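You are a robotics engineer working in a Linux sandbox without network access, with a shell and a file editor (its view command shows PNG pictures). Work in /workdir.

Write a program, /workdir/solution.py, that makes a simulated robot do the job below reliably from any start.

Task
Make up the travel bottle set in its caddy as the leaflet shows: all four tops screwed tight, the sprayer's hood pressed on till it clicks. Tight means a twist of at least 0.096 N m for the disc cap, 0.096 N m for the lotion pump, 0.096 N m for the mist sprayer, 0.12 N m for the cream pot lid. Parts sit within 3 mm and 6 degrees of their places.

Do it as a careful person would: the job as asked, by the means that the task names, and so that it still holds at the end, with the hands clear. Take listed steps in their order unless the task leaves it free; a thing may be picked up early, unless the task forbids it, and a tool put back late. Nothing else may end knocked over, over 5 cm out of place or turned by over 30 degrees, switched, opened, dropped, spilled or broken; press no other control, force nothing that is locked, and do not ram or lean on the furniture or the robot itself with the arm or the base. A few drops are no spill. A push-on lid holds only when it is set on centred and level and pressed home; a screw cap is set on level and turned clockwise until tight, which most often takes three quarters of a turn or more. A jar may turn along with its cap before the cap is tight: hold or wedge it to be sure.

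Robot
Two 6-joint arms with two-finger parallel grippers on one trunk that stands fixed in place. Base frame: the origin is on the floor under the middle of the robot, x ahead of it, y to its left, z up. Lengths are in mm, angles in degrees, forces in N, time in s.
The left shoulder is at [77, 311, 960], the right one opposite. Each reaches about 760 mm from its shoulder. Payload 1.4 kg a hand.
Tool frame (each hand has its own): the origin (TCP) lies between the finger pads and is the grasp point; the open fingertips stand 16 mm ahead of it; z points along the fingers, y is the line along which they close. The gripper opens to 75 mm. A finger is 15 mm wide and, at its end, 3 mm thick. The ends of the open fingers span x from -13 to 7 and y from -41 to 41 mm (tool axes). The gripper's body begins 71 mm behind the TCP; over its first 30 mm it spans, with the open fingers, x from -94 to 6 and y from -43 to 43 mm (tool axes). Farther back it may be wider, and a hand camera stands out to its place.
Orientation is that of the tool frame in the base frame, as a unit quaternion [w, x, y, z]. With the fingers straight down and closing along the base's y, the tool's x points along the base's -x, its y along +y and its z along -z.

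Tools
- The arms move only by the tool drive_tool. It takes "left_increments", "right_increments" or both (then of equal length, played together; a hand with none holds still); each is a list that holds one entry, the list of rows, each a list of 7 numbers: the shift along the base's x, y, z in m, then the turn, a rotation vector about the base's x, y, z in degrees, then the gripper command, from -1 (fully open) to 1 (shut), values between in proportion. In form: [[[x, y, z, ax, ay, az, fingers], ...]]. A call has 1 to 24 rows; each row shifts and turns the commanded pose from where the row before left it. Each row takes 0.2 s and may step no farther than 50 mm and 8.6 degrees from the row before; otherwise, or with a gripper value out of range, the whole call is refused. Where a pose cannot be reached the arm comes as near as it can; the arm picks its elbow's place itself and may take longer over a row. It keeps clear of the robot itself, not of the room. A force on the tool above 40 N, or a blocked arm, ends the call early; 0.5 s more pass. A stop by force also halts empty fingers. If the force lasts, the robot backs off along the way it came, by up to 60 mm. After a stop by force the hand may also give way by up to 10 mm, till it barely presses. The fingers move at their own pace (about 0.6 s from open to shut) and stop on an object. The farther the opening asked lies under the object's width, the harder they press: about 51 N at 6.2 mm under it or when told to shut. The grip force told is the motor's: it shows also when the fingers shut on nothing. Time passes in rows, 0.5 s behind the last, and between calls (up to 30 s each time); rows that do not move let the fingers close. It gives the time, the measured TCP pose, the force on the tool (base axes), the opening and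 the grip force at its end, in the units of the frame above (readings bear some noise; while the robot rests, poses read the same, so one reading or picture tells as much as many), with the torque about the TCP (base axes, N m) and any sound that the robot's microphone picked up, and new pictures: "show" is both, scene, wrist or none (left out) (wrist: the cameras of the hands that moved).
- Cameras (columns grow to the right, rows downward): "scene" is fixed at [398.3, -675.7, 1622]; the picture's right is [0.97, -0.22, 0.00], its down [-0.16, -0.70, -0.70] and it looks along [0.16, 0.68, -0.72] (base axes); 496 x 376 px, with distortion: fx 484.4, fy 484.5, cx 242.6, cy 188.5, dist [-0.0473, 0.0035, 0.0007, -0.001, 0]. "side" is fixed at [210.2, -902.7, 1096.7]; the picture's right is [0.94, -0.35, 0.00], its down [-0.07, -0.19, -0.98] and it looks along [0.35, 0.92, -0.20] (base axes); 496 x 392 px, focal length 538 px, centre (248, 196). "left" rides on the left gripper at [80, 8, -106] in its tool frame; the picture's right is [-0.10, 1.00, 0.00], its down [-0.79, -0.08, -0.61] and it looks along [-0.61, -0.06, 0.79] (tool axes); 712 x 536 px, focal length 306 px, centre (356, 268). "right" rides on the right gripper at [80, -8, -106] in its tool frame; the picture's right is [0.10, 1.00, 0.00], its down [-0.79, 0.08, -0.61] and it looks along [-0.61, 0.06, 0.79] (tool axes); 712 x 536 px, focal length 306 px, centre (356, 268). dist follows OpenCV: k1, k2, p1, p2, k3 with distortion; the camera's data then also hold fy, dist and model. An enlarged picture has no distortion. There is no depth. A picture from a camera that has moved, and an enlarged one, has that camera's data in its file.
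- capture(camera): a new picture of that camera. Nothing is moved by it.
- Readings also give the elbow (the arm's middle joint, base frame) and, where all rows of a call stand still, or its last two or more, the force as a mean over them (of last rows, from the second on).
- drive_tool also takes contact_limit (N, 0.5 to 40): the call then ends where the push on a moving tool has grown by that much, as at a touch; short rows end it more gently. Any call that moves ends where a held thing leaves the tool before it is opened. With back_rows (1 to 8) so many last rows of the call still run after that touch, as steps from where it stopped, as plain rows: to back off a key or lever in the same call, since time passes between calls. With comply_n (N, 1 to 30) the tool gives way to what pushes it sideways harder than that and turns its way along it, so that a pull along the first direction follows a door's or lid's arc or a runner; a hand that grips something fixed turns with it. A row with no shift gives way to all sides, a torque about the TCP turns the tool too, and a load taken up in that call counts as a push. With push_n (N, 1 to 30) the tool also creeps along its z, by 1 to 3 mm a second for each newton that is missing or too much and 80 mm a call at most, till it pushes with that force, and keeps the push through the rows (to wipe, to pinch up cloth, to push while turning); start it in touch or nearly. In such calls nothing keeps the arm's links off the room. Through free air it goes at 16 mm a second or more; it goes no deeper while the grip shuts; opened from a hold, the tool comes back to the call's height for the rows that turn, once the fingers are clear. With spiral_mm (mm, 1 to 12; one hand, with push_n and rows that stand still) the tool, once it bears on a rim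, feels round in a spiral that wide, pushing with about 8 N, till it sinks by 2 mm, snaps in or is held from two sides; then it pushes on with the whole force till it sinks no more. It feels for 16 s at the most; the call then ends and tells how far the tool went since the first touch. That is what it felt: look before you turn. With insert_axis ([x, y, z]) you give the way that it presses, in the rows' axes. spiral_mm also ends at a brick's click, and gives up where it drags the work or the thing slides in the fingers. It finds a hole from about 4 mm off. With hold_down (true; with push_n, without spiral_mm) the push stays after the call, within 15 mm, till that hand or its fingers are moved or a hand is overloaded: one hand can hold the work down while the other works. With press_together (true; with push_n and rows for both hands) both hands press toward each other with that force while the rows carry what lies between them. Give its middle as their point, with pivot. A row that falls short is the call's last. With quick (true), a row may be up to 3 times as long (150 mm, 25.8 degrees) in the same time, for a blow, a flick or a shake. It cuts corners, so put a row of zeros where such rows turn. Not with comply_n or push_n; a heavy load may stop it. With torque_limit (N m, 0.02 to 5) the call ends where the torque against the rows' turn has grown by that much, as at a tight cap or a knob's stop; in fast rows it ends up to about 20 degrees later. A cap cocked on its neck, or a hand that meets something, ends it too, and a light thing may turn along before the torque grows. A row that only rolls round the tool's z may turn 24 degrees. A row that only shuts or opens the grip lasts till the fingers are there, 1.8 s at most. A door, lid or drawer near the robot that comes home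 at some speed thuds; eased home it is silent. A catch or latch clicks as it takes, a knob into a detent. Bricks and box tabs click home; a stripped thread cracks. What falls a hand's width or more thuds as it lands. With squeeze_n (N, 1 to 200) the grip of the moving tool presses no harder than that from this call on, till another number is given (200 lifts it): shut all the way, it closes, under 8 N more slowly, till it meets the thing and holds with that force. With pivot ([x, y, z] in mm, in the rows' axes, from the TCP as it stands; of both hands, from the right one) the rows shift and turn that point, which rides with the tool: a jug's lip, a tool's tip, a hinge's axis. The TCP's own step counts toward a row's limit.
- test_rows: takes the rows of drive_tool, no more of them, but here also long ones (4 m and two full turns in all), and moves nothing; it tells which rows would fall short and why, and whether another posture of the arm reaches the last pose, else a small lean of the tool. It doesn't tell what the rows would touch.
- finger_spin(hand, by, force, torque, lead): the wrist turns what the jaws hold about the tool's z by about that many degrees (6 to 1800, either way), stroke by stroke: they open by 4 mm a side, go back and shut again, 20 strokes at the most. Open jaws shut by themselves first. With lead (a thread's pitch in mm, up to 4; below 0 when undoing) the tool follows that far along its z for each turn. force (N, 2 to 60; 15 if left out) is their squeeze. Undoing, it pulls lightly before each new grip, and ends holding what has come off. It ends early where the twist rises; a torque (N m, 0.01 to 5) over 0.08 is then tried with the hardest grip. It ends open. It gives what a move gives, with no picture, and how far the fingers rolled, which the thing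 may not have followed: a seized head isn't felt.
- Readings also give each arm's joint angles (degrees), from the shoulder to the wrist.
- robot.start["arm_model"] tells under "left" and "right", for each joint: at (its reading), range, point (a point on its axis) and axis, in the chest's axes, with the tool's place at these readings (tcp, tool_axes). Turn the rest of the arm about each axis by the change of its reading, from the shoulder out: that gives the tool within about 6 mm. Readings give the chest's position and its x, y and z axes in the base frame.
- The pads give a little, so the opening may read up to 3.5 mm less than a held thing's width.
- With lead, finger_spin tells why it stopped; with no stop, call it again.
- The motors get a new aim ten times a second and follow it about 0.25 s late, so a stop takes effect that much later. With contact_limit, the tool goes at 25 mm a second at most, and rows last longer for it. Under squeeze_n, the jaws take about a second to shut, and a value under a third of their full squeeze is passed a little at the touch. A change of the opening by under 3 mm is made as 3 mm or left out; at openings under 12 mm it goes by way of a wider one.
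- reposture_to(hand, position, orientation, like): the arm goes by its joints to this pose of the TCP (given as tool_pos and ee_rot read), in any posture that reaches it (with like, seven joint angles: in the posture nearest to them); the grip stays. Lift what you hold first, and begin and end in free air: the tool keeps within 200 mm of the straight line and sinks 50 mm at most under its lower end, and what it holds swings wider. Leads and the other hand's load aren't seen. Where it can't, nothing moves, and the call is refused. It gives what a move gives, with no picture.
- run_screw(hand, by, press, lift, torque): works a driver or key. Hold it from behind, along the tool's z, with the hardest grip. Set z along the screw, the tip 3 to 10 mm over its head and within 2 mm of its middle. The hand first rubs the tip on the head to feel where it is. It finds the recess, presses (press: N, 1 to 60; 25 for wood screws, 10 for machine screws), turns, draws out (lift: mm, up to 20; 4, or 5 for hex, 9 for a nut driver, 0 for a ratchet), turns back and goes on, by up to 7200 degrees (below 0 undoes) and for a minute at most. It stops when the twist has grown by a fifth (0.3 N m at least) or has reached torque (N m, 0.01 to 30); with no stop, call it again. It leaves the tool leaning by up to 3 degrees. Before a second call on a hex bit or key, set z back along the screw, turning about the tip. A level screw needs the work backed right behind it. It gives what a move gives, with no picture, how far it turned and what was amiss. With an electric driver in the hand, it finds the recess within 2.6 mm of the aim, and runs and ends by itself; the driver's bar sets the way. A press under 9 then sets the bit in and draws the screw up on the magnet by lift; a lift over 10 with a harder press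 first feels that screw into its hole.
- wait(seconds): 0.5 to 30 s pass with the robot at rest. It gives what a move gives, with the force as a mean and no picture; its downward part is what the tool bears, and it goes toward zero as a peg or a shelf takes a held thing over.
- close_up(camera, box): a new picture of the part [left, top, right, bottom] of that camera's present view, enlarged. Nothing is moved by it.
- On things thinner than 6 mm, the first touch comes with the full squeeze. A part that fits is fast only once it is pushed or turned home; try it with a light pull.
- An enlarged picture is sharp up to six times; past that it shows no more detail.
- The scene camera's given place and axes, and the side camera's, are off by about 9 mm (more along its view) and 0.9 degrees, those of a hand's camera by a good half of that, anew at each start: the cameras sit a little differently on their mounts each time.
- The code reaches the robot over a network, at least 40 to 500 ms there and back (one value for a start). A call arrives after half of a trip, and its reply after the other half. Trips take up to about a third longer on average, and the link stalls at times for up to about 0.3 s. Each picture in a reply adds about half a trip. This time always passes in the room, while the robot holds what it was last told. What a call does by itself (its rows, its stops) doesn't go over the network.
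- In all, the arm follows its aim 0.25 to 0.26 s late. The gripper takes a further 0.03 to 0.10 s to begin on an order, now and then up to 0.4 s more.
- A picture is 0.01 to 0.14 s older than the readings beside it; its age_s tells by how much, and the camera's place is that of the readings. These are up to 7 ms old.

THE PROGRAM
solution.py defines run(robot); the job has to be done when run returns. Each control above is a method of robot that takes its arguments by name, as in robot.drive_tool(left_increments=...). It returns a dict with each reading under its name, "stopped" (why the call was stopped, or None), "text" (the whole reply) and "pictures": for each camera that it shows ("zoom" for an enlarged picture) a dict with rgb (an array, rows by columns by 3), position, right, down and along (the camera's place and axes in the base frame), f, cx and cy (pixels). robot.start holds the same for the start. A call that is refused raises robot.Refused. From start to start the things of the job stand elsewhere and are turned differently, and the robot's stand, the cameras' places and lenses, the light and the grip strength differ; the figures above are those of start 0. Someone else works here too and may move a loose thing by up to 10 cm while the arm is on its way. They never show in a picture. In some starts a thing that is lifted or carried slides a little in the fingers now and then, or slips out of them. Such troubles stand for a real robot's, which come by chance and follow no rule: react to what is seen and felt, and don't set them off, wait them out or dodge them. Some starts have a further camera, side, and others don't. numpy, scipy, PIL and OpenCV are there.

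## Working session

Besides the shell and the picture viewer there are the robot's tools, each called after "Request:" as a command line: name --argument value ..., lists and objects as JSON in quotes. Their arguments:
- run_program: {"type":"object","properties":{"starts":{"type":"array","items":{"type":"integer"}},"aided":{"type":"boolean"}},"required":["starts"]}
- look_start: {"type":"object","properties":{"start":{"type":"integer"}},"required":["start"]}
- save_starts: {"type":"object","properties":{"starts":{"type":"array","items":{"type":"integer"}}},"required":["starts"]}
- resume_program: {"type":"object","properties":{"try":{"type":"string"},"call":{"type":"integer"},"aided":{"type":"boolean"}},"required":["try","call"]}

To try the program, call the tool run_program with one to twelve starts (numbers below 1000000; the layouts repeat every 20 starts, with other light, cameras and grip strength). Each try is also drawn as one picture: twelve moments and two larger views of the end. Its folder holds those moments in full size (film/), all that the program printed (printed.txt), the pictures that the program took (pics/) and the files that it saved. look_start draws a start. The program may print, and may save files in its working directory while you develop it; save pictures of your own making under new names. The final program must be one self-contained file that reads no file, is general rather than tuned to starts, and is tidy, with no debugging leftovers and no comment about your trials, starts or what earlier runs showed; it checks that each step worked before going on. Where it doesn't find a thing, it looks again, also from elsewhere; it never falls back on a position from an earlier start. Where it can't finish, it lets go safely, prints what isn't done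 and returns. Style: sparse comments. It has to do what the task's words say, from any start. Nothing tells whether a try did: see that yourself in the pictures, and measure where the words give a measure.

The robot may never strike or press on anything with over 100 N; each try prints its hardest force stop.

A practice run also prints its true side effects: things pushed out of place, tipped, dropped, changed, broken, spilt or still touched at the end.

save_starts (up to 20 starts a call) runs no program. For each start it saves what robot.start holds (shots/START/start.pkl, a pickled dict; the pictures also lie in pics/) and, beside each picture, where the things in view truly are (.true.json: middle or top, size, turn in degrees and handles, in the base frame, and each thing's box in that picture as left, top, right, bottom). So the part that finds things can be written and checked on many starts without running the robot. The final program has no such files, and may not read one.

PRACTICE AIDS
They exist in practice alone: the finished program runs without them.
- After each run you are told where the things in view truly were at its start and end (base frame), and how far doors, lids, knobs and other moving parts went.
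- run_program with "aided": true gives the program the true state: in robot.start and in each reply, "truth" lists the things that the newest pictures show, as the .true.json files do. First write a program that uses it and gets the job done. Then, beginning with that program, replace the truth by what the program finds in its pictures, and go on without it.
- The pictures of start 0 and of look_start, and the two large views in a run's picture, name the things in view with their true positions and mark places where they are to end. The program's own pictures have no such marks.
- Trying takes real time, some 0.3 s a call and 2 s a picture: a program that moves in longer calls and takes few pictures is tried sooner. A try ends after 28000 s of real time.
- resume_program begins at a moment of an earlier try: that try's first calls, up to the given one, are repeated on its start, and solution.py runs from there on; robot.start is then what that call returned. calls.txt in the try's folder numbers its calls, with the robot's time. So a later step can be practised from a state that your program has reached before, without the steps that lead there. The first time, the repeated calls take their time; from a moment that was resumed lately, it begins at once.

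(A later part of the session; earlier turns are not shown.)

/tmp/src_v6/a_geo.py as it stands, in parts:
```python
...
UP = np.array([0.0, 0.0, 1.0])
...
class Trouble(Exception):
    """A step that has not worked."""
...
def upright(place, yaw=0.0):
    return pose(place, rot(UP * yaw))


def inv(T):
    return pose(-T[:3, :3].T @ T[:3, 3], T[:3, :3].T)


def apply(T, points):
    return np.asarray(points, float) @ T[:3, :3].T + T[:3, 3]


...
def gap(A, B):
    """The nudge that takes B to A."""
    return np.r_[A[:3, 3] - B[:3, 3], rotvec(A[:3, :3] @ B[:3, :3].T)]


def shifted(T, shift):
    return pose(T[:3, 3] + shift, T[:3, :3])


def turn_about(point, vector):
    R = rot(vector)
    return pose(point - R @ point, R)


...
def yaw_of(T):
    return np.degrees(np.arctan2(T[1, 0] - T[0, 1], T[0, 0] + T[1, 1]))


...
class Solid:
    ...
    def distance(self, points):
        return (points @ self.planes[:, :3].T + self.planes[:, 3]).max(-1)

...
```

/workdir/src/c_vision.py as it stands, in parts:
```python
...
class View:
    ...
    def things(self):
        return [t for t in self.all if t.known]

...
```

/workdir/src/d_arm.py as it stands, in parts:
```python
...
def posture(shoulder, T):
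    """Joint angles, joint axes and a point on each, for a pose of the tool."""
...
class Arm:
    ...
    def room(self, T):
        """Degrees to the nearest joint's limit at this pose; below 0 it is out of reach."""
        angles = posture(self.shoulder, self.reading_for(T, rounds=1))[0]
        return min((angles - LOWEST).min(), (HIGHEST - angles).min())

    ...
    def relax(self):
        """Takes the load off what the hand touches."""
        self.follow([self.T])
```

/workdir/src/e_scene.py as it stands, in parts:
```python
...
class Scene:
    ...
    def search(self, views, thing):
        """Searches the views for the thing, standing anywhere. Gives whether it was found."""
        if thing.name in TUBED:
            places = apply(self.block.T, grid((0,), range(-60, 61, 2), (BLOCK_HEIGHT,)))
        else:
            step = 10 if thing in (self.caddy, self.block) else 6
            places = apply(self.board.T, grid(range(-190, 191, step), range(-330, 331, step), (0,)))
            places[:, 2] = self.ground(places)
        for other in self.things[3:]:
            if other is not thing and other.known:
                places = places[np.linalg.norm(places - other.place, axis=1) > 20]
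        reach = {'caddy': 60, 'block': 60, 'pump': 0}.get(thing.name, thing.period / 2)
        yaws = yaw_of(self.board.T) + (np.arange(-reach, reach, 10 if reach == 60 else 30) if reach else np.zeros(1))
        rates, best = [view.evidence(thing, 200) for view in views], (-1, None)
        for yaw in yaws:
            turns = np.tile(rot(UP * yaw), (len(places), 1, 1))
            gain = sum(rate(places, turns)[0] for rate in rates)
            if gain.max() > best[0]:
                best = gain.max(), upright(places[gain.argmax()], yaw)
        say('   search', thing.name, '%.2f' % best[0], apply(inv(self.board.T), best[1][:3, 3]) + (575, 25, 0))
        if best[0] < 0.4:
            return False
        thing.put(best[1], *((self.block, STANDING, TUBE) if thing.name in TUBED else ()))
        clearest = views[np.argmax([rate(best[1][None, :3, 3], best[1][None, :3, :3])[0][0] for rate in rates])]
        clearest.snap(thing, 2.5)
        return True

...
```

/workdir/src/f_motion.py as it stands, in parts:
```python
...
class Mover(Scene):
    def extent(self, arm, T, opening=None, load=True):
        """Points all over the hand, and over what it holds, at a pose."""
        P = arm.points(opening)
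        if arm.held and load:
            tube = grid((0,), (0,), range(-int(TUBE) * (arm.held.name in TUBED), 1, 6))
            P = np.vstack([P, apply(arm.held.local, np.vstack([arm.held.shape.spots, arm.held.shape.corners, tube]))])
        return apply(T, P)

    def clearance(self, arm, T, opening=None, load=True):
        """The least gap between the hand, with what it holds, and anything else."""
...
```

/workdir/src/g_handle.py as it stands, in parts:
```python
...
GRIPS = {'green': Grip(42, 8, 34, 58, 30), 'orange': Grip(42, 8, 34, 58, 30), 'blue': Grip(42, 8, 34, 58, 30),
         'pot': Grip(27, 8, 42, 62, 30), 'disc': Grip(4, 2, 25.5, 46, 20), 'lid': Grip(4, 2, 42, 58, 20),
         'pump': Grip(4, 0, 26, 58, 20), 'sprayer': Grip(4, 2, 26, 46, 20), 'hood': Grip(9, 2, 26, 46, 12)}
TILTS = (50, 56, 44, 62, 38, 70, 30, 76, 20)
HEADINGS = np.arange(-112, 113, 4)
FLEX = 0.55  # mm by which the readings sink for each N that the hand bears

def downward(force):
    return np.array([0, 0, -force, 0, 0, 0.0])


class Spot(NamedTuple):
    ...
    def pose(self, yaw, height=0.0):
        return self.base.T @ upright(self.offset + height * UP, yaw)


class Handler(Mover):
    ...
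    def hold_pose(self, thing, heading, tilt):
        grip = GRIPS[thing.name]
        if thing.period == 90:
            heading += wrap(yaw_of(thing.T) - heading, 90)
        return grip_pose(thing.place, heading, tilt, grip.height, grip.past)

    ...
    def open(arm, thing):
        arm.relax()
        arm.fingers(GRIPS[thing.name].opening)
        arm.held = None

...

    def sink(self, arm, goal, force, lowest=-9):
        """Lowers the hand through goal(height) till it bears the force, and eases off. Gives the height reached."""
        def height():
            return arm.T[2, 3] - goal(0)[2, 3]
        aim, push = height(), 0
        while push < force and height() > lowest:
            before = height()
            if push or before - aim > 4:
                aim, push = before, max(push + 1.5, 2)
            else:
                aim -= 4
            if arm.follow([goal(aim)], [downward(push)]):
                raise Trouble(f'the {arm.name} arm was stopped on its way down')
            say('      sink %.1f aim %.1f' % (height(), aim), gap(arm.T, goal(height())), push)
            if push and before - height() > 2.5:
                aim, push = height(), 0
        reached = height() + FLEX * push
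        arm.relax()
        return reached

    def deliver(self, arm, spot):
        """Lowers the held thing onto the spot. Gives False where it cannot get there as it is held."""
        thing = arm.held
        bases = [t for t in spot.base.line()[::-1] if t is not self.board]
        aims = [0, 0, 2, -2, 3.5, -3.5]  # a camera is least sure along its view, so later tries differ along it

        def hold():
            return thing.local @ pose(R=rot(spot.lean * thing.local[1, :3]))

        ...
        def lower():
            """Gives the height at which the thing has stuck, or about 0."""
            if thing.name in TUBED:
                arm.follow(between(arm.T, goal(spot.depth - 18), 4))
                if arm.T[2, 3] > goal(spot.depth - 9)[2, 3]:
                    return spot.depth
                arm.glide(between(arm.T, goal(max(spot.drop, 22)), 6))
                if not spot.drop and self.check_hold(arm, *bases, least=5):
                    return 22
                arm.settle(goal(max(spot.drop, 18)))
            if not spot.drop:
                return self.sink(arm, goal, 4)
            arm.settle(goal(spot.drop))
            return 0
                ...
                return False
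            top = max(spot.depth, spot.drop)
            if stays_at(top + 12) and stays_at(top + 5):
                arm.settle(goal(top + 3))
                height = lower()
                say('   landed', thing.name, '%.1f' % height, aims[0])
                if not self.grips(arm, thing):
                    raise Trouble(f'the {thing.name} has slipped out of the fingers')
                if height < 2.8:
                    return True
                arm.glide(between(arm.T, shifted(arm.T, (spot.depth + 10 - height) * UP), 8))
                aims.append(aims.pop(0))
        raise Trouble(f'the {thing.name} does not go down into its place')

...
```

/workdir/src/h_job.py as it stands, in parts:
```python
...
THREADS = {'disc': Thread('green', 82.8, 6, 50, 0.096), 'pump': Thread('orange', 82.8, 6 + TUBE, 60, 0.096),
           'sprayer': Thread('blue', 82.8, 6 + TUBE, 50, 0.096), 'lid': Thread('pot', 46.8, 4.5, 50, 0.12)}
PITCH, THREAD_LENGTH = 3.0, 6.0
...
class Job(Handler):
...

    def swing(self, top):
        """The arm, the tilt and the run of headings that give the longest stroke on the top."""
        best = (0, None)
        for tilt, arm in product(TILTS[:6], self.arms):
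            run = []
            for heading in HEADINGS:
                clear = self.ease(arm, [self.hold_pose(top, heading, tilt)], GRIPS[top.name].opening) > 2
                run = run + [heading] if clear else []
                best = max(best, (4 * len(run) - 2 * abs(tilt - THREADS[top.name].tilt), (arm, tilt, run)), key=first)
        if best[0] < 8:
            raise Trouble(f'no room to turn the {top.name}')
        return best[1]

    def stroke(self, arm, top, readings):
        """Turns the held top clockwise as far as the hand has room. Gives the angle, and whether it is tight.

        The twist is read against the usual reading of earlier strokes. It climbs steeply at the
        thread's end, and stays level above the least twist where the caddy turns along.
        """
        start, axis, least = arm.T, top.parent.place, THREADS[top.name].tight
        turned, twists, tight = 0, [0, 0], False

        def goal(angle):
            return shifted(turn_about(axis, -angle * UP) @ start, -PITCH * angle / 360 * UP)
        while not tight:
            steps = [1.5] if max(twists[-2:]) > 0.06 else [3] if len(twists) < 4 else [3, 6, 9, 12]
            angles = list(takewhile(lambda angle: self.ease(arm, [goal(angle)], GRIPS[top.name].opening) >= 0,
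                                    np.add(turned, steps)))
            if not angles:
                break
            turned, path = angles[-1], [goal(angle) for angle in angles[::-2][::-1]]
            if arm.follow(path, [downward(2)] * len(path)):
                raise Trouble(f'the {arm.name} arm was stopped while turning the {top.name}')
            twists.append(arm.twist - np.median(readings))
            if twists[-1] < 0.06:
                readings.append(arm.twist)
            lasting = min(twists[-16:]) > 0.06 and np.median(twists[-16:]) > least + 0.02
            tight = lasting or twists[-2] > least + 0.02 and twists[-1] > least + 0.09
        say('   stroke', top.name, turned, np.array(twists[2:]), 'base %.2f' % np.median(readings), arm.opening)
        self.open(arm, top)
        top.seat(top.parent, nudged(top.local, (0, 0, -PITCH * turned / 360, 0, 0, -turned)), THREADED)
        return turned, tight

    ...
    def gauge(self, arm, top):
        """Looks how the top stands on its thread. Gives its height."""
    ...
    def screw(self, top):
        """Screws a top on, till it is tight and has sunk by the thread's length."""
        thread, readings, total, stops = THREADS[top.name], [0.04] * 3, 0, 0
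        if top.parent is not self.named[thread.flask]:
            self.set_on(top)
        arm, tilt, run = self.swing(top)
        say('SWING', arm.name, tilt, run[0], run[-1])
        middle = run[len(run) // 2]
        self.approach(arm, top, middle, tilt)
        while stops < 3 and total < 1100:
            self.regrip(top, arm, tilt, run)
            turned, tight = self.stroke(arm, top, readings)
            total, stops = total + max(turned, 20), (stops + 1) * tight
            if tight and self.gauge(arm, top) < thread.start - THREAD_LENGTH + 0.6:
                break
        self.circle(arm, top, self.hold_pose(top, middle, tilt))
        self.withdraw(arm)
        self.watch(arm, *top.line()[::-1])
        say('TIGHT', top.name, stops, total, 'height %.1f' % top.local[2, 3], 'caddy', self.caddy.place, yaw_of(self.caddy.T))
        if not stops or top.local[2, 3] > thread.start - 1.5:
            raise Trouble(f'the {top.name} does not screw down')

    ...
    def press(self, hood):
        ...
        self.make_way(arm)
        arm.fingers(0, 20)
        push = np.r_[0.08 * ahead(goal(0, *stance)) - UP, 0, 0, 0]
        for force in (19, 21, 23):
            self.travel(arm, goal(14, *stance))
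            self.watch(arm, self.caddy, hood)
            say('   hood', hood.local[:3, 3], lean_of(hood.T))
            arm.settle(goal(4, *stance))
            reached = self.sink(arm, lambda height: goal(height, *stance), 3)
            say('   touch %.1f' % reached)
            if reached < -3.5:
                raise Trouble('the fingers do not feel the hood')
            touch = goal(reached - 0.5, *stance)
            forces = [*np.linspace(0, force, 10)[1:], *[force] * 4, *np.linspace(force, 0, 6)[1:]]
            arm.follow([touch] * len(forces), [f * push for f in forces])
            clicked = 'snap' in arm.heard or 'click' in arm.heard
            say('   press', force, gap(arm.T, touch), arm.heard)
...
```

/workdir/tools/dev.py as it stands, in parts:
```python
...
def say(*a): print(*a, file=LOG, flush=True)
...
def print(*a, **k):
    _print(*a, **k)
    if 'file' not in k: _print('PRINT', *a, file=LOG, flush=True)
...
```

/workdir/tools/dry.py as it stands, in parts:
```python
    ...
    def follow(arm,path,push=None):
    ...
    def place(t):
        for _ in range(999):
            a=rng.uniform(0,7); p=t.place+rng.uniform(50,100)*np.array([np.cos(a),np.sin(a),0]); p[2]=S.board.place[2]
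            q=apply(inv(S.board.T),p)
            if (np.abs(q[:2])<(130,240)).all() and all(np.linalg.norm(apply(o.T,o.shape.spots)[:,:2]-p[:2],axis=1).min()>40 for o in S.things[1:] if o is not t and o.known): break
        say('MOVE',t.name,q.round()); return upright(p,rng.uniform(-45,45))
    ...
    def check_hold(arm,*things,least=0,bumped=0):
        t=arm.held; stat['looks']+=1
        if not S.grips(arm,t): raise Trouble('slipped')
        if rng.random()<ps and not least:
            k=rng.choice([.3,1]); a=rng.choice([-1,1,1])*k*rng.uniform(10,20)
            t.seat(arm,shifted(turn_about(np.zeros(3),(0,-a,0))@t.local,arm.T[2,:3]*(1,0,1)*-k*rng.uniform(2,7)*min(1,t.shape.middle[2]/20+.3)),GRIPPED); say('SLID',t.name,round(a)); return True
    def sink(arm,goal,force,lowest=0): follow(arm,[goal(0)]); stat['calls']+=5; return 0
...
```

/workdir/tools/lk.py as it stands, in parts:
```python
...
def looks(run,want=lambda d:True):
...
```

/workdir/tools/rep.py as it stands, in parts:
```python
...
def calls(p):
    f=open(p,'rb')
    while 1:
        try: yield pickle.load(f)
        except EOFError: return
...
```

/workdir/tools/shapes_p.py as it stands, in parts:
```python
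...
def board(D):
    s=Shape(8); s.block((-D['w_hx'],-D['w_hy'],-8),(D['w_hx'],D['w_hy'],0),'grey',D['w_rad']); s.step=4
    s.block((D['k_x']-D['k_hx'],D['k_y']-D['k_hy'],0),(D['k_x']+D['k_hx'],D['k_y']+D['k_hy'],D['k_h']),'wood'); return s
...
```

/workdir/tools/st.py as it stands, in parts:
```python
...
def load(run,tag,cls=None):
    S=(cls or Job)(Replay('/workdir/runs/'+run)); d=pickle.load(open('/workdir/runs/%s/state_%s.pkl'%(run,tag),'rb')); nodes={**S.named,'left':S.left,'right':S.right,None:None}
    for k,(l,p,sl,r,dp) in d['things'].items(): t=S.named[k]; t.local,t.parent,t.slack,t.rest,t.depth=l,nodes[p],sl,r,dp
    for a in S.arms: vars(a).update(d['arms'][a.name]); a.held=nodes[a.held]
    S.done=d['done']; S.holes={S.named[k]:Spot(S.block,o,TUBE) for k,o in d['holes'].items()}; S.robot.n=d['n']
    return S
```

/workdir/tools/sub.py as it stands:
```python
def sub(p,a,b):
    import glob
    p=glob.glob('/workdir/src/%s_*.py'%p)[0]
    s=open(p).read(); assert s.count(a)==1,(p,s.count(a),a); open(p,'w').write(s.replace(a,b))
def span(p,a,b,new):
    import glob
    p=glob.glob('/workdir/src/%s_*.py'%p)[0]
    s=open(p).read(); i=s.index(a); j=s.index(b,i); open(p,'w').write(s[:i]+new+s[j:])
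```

```bash
cd /workdir/tools; cat > /tmp/e.py <<'E'
import sys; sys.path.insert(0,'/workdir/tools')
from lk import *
for S,arm,named,truth,d,reset in looks('024_start26',lambda d:d['n'] in (890,)):
    top=S.named['lid']
    for tilt in (50,56,62,70):
        print('tilt',tilt)
        for h in (-12,0,20,40,56,60,64,68,72):
            T=S.hold_pose(top,h,tilt); P=S.extent(arm,T,58,False)
            cs={t.name:round(min(s.distance(apply(inv(t.T),P)).min() for s in t.shape.solids),1) for t in S.things[1:]}
            print('  ',h,'room %.1f'%arm.room(T),'clear %.1f'%S.clearance(arm,T,58,False),{k:float(v) for k,v in cs.items() if v<12},'board %.1f'%(P[:,2].min()-S.board.place[2]), posture(arm.shoulder,T)[0].round())
E
python3 /tmp/e.py
```

```text
tilt 50
   -12 room -22.2 clear 2.3 {'blue': 8.6, 'pot': 11.8, 'lid': 7.8, 'hood': 2.3, 'sprayer': 8.4} board 53.4 [ 34.  84.  14.  42. -33.  33.]
   0 room -22.2 clear 7.2 {'pot': 11.5, 'lid': 7.5, 'hood': 7.2} board 53.4 [ 32.  70.  43.  22. -24.  22.]
   20 room -22.2 clear 7.6 {'pot': 11.5, 'lid': 7.6} board 53.4 [28. 65. 55. 11. -6.  5.]
   40 room -22.2 clear 7.6 {'pot': 9.8, 'lid': 7.6} board 53.4 [ 25.  66.  53.  12.  12. -10.]
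   56 room -22.2 clear 7.7 {'pot': 11.4, 'lid': 7.7} board 53.4 [ 22.  71.  40.  23.  25. -23.]
   60 room -22.2 clear 7.5 {'pot': 11.6, 'lid': 7.5} board 53.4 [ 21.  75.  34.  29.  29. -27.]
   64 room -22.2 clear 7.6 {'pot': 11.4, 'lid': 7.6} board 53.4 [ 21.  81.  21.  37.  32. -31.]
   68 room -22.2 clear 7.6 {'block': 9.5, 'pot': 11.5, 'lid': 7.6} board 53.4 [ 20.  84.  14.  43.  34. -35.]
   72 room -22.2 clear 3.6 {'block': 3.6, 'pot': 11.5, 'lid': 7.8} board 53.4 [ 20.  84.  14.  46.  37. -40.]
tilt 56
   -12 room -22.2 clear 4.5 {'blue': 6.3, 'pot': 11.8, 'lid': 7.7, 'hood': 4.5, 'sprayer': 9.4} board 38.3 [ 35.  72.  41.  21. -37.  31.]
   0 room -15.9 clear 7.6 {'pot': 11.5, 'lid': 7.6, 'hood': 9.6} board 38.3 [ 33.  65.  57.   6. -27.  20.]
   20 room 9.8 clear 7.6 {'pot': 11.5, 'lid': 7.6} board 38.3 [29. 61. 67. -4. -7.  5.]
   40 room 8.2 clear 7.7 {'pot': 9.7, 'lid': 7.7} board 38.3 [24. 62. 65. -2. 13. -9.]
   56 room -14.3 clear 7.7 {'pot': 11.4, 'lid': 7.7} board 38.3 [ 21.  66.  55.   8.  28. -21.]
   60 room -22.2 clear 7.5 {'pot': 11.5, 'lid': 7.5} board 38.3 [ 20.  68.  51.  12.  32. -25.]
   64 room -22.2 clear 7.7 {'pot': 11.4, 'lid': 7.7} board 38.3 [ 20.  71.  45.  17.  35. -29.]
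   68 room -22.2 clear 7.6 {'block': 9.2, 'pot': 11.5, 'lid': 7.6} board 38.3 [ 19.  74.  37.  24.  39. -33.]
   72 room -22.2 clear 0.3 {'block': 0.3, 'pot': 11.5, 'lid': 7.9} board 38.3 [ 19.  81.  22.  35.  42. -37.]
tilt 62
   -12 room -22.2 clear 5.9 {'blue': 6.3, 'pot': 11.8, 'lid': 7.7, 'hood': 5.9, 'sprayer': 10.6} board 23.4 [ 36.  69.  54.   6. -41.  27.]
   0 room 8.3 clear 7.5 {'pot': 11.5, 'lid': 7.5, 'hood': 11.3} board 23.4 [ 34.  63.  67.  -7. -29.  17.]
   20 room 22.6 clear 7.5 {'pot': 11.4, 'lid': 7.5} board 23.4 [ 29.  59.  76. -17.  -8.   4.]
   40 room 21.3 clear 7.6 {'pot': 9.7, 'lid': 7.6} board 23.4 [ 24.  60.  74. -15.  14.  -8.]
   56 room 8.6 clear 7.7 {'pot': 11.4, 'lid': 7.7} board 23.4 [ 20.  64.  65.  -5.  31. -19.]
   60 room 2.4 clear 7.5 {'pot': 11.6, 'lid': 7.5} board 23.4 [ 19.  65.  61.  -2.  35. -22.]
   64 room -7.7 clear 7.6 {'pot': 11.3, 'lid': 7.6} board 23.4 [ 19.  67.  57.   3.  39. -25.]
   68 room -22.2 clear 7.6 {'block': 9.2, 'pot': 11.5, 'lid': 7.6} board 23.4 [ 18.  70.  51.   9.  42. -29.]
   72 room -22.2 clear 0.3 {'block': 0.3, 'pot': 11.5, 'lid': 7.8} board 23.4 [ 18.  73.  43.  16.  46. -33.]
tilt 70
   -12 room 3.3 clear 4.0 {'blue': 7.1, 'pot': 11.8, 'lid': 7.7, 'hood': 8.0, 'sprayer': 11.8} board 4.0 [ 37.  67.  64. -12. -45.  22.]
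   0 room 21.6 clear 4.0 {'blue': 11.7, 'pot': 11.4, 'lid': 7.6} board 4.0 [ 35.  63.  75. -24. -32.  13.]
   20 room 33.3 clear 4.0 {'pot': 11.3, 'lid': 7.5} board 4.0 [ 29.  59.  84. -33.  -9.   3.]
   40 room 32.1 clear 4.0 {'pot': 9.7, 'lid': 7.5} board 4.0 [ 23.  60.  83. -31.  16.  -6.]
   56 room 21.7 clear 4.0 {'pot': 11.3, 'lid': 7.7} board 4.0 [ 19.  63.  74. -23.  34. -14.]
   60 room 17.3 clear 4.0 {'pot': 11.5, 'lid': 7.5} board 4.0 [ 18.  65.  71. -19.  39. -17.]
   64 room 11.6 clear 4.0 {'pot': 11.4, 'lid': 7.5} board 4.0 [ 18.  66.  67. -15.  43. -20.]
   68 room 3.9 clear 4.0 {'block': 8.4, 'pot': 11.4, 'lid': 7.6} board 4.0 [ 17.  68.  62. -10.  47. -23.]
   72 room -8.9 clear -0.4 {'block': -0.4, 'pot': 11.5, 'lid': 7.8} board 4.0 [ 16.  71.  56.  -3.  51. -27.]
```

```bash
cd /workdir; python3 - <<'E'
import sys; sys.path.insert(0,'tools')
from sub import *
span('g','    def sink(self','    def deliver','''    def sink(self, arm, goal, lowest=-9):
        """Lowers the hand through goal(height) till it bears some 3 N, and eases off. Gives the height reached."""
        def height():
            return arm.T[2, 3] - goal(0)[2, 3]
        aim, push = height(), 0
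        while push < 3 and height() > lowest:
            before = height()
            if push or before - aim > 4:
                aim, push = before, max(push + 1.5, 2)
            else:
                aim -= 4
            if arm.follow([goal(aim)], [downward(push)]):
                return height()
            say('      sink %.1f aim %.1f' % (height(), aim), gap(arm.T, goal(height())), push)
            if push and before - height() > 2.5:
                aim, push = height(), 0
        reached = height() + FLEX * push
        arm.relax()
        return reached

''')
sub('g','self.sink(arm, goal, 4)','self.sink(arm, goal)')
sub('h','goal(height, *stance), 3)','goal(height, *stance))')
sub('g','''                if height < 2.8:
                    return True
''','''                if LANDED < height < 10:  # a top that has caught its thread would lift its flask
                    self.check_hold(arm, *bases, least=1.5, bumped=True)
                    height = min(height, thing.place[2] - spot.pose(0)[2, 3])
                    say('   seen %.1f' % height)
                if height <= LANDED:
                    return True
''')
sub('g',"FLEX = 0.55 ","LANDED = 2.8  # mm over its place, up to which a thing counts as down\nFLEX = 0.55 ")
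sub('e',"""        say('   search', thing.name, '%.2f' % best[0], apply(inv(self.board.T), best[1][:3, 3]) + (575, 25, 0))
""","""        say('   search', thing.name, '%.2f' % best[0], best[1] is None or apply(inv(self.board.T), best[1][:3, 3]) + (575, 25, 0))
""")
span('h','    def swing(self','    def stroke','''    def swing(self, top):
        """The arm, the tilt and the run of headings that give the longest stroke, down to the thread's end."""
        thread, was, best = THREADS[top.name], top.local, (0, None)
        top.local = upright((thread.start - THREAD_LENGTH) * UP, yaw_of(was))
        for tilt, arm in product(TILTS[:6], self.arms):
            run = []
            for heading in HEADINGS:
                clear = self.ease(arm, [self.hold_pose(top, heading, tilt)], GRIPS[top.name].opening) > 2
                run = run + [heading] if clear else []
                best = max(best, (4 * len(run) - 2 * abs(tilt - thread.tilt), (arm, tilt, run)), key=first)
        top.local = was
        if best[0] < 8:
            raise Trouble(f'no room to turn the {top.name}')
        return best[1]

''')
sub('h','''        turned, twists, tight = 0, [0, 0], False

        def goal(angle):
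            return shifted(turn_about(axis, -angle * UP) @ start, -PITCH * angle / 360 * UP)
        while not tight:
            steps = [1.5] if max(twists[-2:]) > 0.06 else [3] if len(twists) < 4 else [3, 6, 9, 12]
            angles = list(takewhile(lambda angle: self.ease(arm, [goal(angle)], GRIPS[top.name].opening) >= 0,
                                    np.add(turned, steps)))
''','''        turned, twists, tight = 0, [0, 0], False

        def goal(angle):
            return shifted(turn_about(axis, -angle * UP) @ start, -PITCH * angle / 360 * UP)

        def ease(angle):
            return self.ease(arm, [goal(angle)], GRIPS[top.name].opening)
        cramped = np.clip(ease(0) - 2, -3, 0)
        while not tight:
            steps = [1.5] if max(twists[-2:]) > 0.06 else [3] if len(twists) < 4 else [3, 6, 9, 12]
            angles = list(takewhile(lambda angle: ease(angle) >= cramped, np.add(turned, steps)))
''')
sub('h','''            total, stops = total + max(turned, 20), (stops + 1) * tight
            if tight and self.gauge(arm, top) < thread.start - THREAD_LENGTH + 0.6:
''','''            total, stops = total + max(turned, 20), (stops + 1) * tight
            if not turned or tight and self.gauge(arm, top) < thread.start - THREAD_LENGTH + 0.6:
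''')
E
python3 -c "
from PIL import Image
im=Image.open('/workdir/runs/024_start29/film.png'); print(im.size)"; ls runs/024_start29/film; ls -d runs/01[3-6]*
```

```text
(1280, 1000)
00_0s.png
01_76s.png
02_125s.png
03_196s.png
04_302s.png
05_469s.png
06_647s.png
07_885s.png
08_1093s.png
09_1347s.png
10_1575s.png
11_1913s.pngls: cannot access 'runs/01[3-6]*': No such file or directory
```

View /workdir/runs/024_start29/film.png

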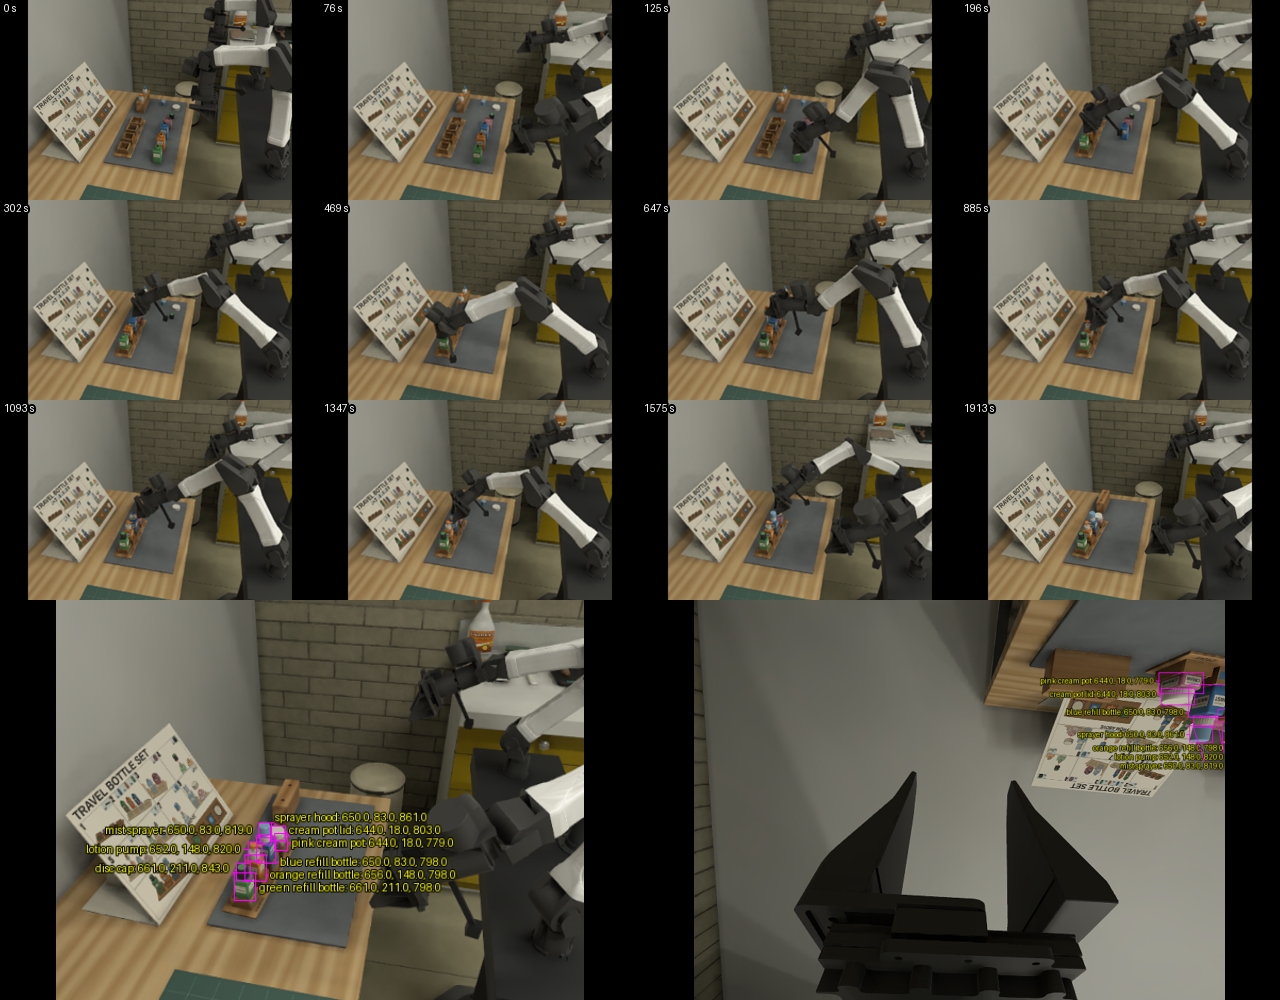

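View /workdir/start0/pics/000_scene.png

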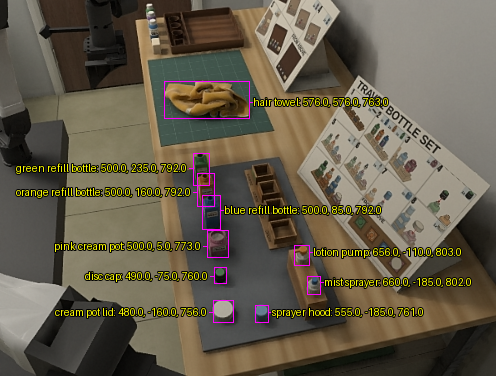

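```bash
cd /workdir; python3 - <<'E'
import pickle,pprint
f=open('runs/024_start29/calls.pkl','rb'); L=[]
while True:
    try: L.append(pickle.load(f))
    except EOFError: break
tr=L[0][2]['truth']; pprint.pprint(tr,width=220,compact=True,sort_dicts=False)
E
```

```text
[{'name': 'green refill bottle', 'centre': [500.0, 235.0, 792.0], 'size': [34.0, 34.0, 89.0], 'yaw': -90.0, 'tilt': 0, 'foot_top_z': [748.0, 837.0]},
 {'name': 'orange refill bottle', 'centre': [500.0, 160.0, 792.0], 'size': [34.0, 34.0, 89.0], 'yaw': -90.0, 'tilt': 0, 'foot_top_z': [748.0, 837.0]},
 {'name': 'blue refill bottle', 'centre': [500.0, 85.0, 792.0], 'size': [34.0, 34.0, 89.0], 'yaw': -90.0, 'tilt': 0, 'foot_top_z': [748.0, 837.0]},
 {'name': 'pink cream pot', 'centre': [500.0, 5.0, 773.0], 'size': [42.0, 42.0, 51.0], 'yaw': -90.0, 'tilt': 0, 'foot_top_z': [748.0, 799.0]},
 {'name': 'disc cap', 'centre': [490.0, -75.0, 760.0], 'size': [26.0, 26.0, 24.0], 'yaw': -90.0, 'tilt': 0, 'foot_top_z': [748.0, 772.0]},
 {'name': 'lotion pump', 'centre': [656.0, -110.0, 803.0], 'size': [26.0, 33.0, 98.0], 'yaw': -90.0, 'tilt': 0, 'foot_top_z': [754.0, 851.0]},
 {'name': 'mist sprayer', 'centre': [660.0, -185.0, 802.0], 'size': [26.0, 26.0, 97.0], 'yaw': -90.0, 'tilt': 0, 'foot_top_z': [754.0, 851.0]},
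 {'name': 'sprayer hood', 'centre': [555.0, -185.0, 761.0], 'size': [26.0, 26.0, 26.0], 'yaw': 180.0, 'tilt': 0, 'foot_top_z': [748.0, 773.0]},
 {'name': 'cream pot lid', 'centre': [480.0, -160.0, 756.0], 'size': [42.0, 42.0, 16.0], 'yaw': -90.0, 'tilt': 0, 'foot_top_z': [748.0, 764.0]},
 {'name': 'grey work board', 'centre': [575.0, 25.0, 777.0], 'size': [520.0, 300.0, 74.0], 'yaw': -90.0, 'tilt': 0, 'foot_top_z': [740.0, 814.0]},
 {'name': 'bottle caddy', 'centre': [655.0, 110.0, 765.0], 'size': [270.0, 80.0, 34.0], 'yaw': -90.0, 'tilt': 0, 'foot_top_z': [748.0, 782.0]}]
```

```bash
cd /workdir; cat tools/build.sh tools/full.py; tools/build.sh tools/dev.py tools/full.py; cd tools; timeout 500 python3 dry.py 021_start2 0 0 0 0 2>&1 | tail -30 | cut -c1-160; df -h /workdir | tail -1; du -sh /workdir/runs
```

```text
#!/bin/bash
# usage: build.sh [extra files...]  -> solution.py
cd /workdir; cat src/[a-h]_*.py "$@" > solution.py; python -c "import ast;ast.parse(open('solution.py').read())"
run = guarded(run)
PLAN green left ((1.2442430981457662), 50) caddy [ 0. 96.  6.]
021_start2 0 CRASH Traceback (most recent call last):
  File "/workdir/tools/dry.py", line 74, in main
    try: S.work(); S.stand_down()
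         ~~~~~~^^
  File "/workdir/src/h_job.py", line 219, in work
    step(self.named[name])
    ~~~~^^^^^^^^^^^^^^^^^^
  File "/workdir/src/h_job.py", line 31, in seat
    arm = self.bring(thing, spot)
  File "/workdir/src/g_handle.py", line 342, in bring
    if stop is spot and self.deliver(arm, spot):
                        ~~~~~~~~~~~~^^^^^^^^^^^
  File "/workdir/src/g_handle.py", line 289, in deliver
    height = lower()
  File "/workdir/src/g_handle.py", line 279, in lower
    return self.sink(arm, goal)
           ~~~~~~~~~^^^^^^^^^^^
TypeError: main.<locals>.sink() missing 1 required positional argument: 'force'
 {'calls': 25, 'rows': 200, 'looks': 12, 'minclear': np.float64(11.1), 'minroom': np.float64(7.5)} plans 1 caddy -0 2s
/dev/vda        252G  5.0G   77G   7% /
3.4G	/workdir/runs
```

```bash
cd /workdir/tools; grep -n "def sink" -A8 dry.py; sed -i 's/def sink(\(.*\),force\(.*\)):/def sink(\1\2):/; s/def sink(\(.*\), force\(.*\)):/def sink(\1\2):/' dry.py; grep -n "def sink" dry.py; timeout 500 python3 dry.py 021_start2 0 0 0 0 2>&1 | tail -30 | cut -c1-160
```

```text
67:    def sink(arm,goal,force,lowest=0): follow(arm,[goal(0)]); stat['calls']+=5; return 0
68-    def review(views):
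69-        for t,T in lost.items(): t.put(T)
70-        lost.clear()
71-    Arm.follow=follow; Arm.fingers=fingers
72-    S.look=look; S.watch=watch; S.check_hold=check_hold; S.sink=sink; S.review=review; S.find_nozzle=lambda *a:None; S.calibrate=lambda:None
73-    t0=time.time(); err=None
74-    try: S.work(); S.stand_down()
75-    except Trouble as e: err='FAILED '+str(e)
67:    def sink(arm,goal,lowest=0): follow(arm,[goal(0)]); stat['calls']+=5; return 0
PLAN green left ((1.2442430981457662), 50) caddy [ 0. 96.  6.]
PLAN orange left ((0.9747642361982543), 50) caddy [ 0. 32.  6.]
PLAN blue left ((1.1046645766933096), 50) caddy [  0. -32.   6.]
PLAN pot left ((0.35214511395180637), 50) caddy [  0. -98.   6.]
PLAN disc left ((0), 50) green [ 0.   0.  82.8]
SWING left 50 -64 48
TIGHT disc 1 610.5 height 76.8 caddy [635.16 129.33 747.24] 0.5982565065025187
PLAN pump left ((-12), 70) orange [ 0.   0.  82.8]
SWING left 62 -76 44
TIGHT pump 1 657.0 height 76.8 caddy [635.91 130.22 747.24] -0.10194093857758842
PLAN sprayer right ((0), 70) blue [ 0.   0.  82.8]
SWING left 50 -64 24
TIGHT sprayer 1 663.0 height 76.8 caddy [635.4  127.74 747.24] -0.802091943389571
PLAN hood left ((-48), 50) sprayer [ 0.   0.  18.4]
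PRESS left [(-20), 42]
PLAN lid left ((0), 50) pot [ 0.   0.  46.8]
SWING right 62 -12 72
TIGHT lid 1 708.5 height 40.8 caddy [635.4  127.74 747.24] -0.802091943389571
021_start2 0 ok {'calls': 744, 'rows': 3876, 'looks': 120, 'minclear': np.float64(2.7), 'minroom': np.float64(2.8)} plans 9 caddy -2 44s
```

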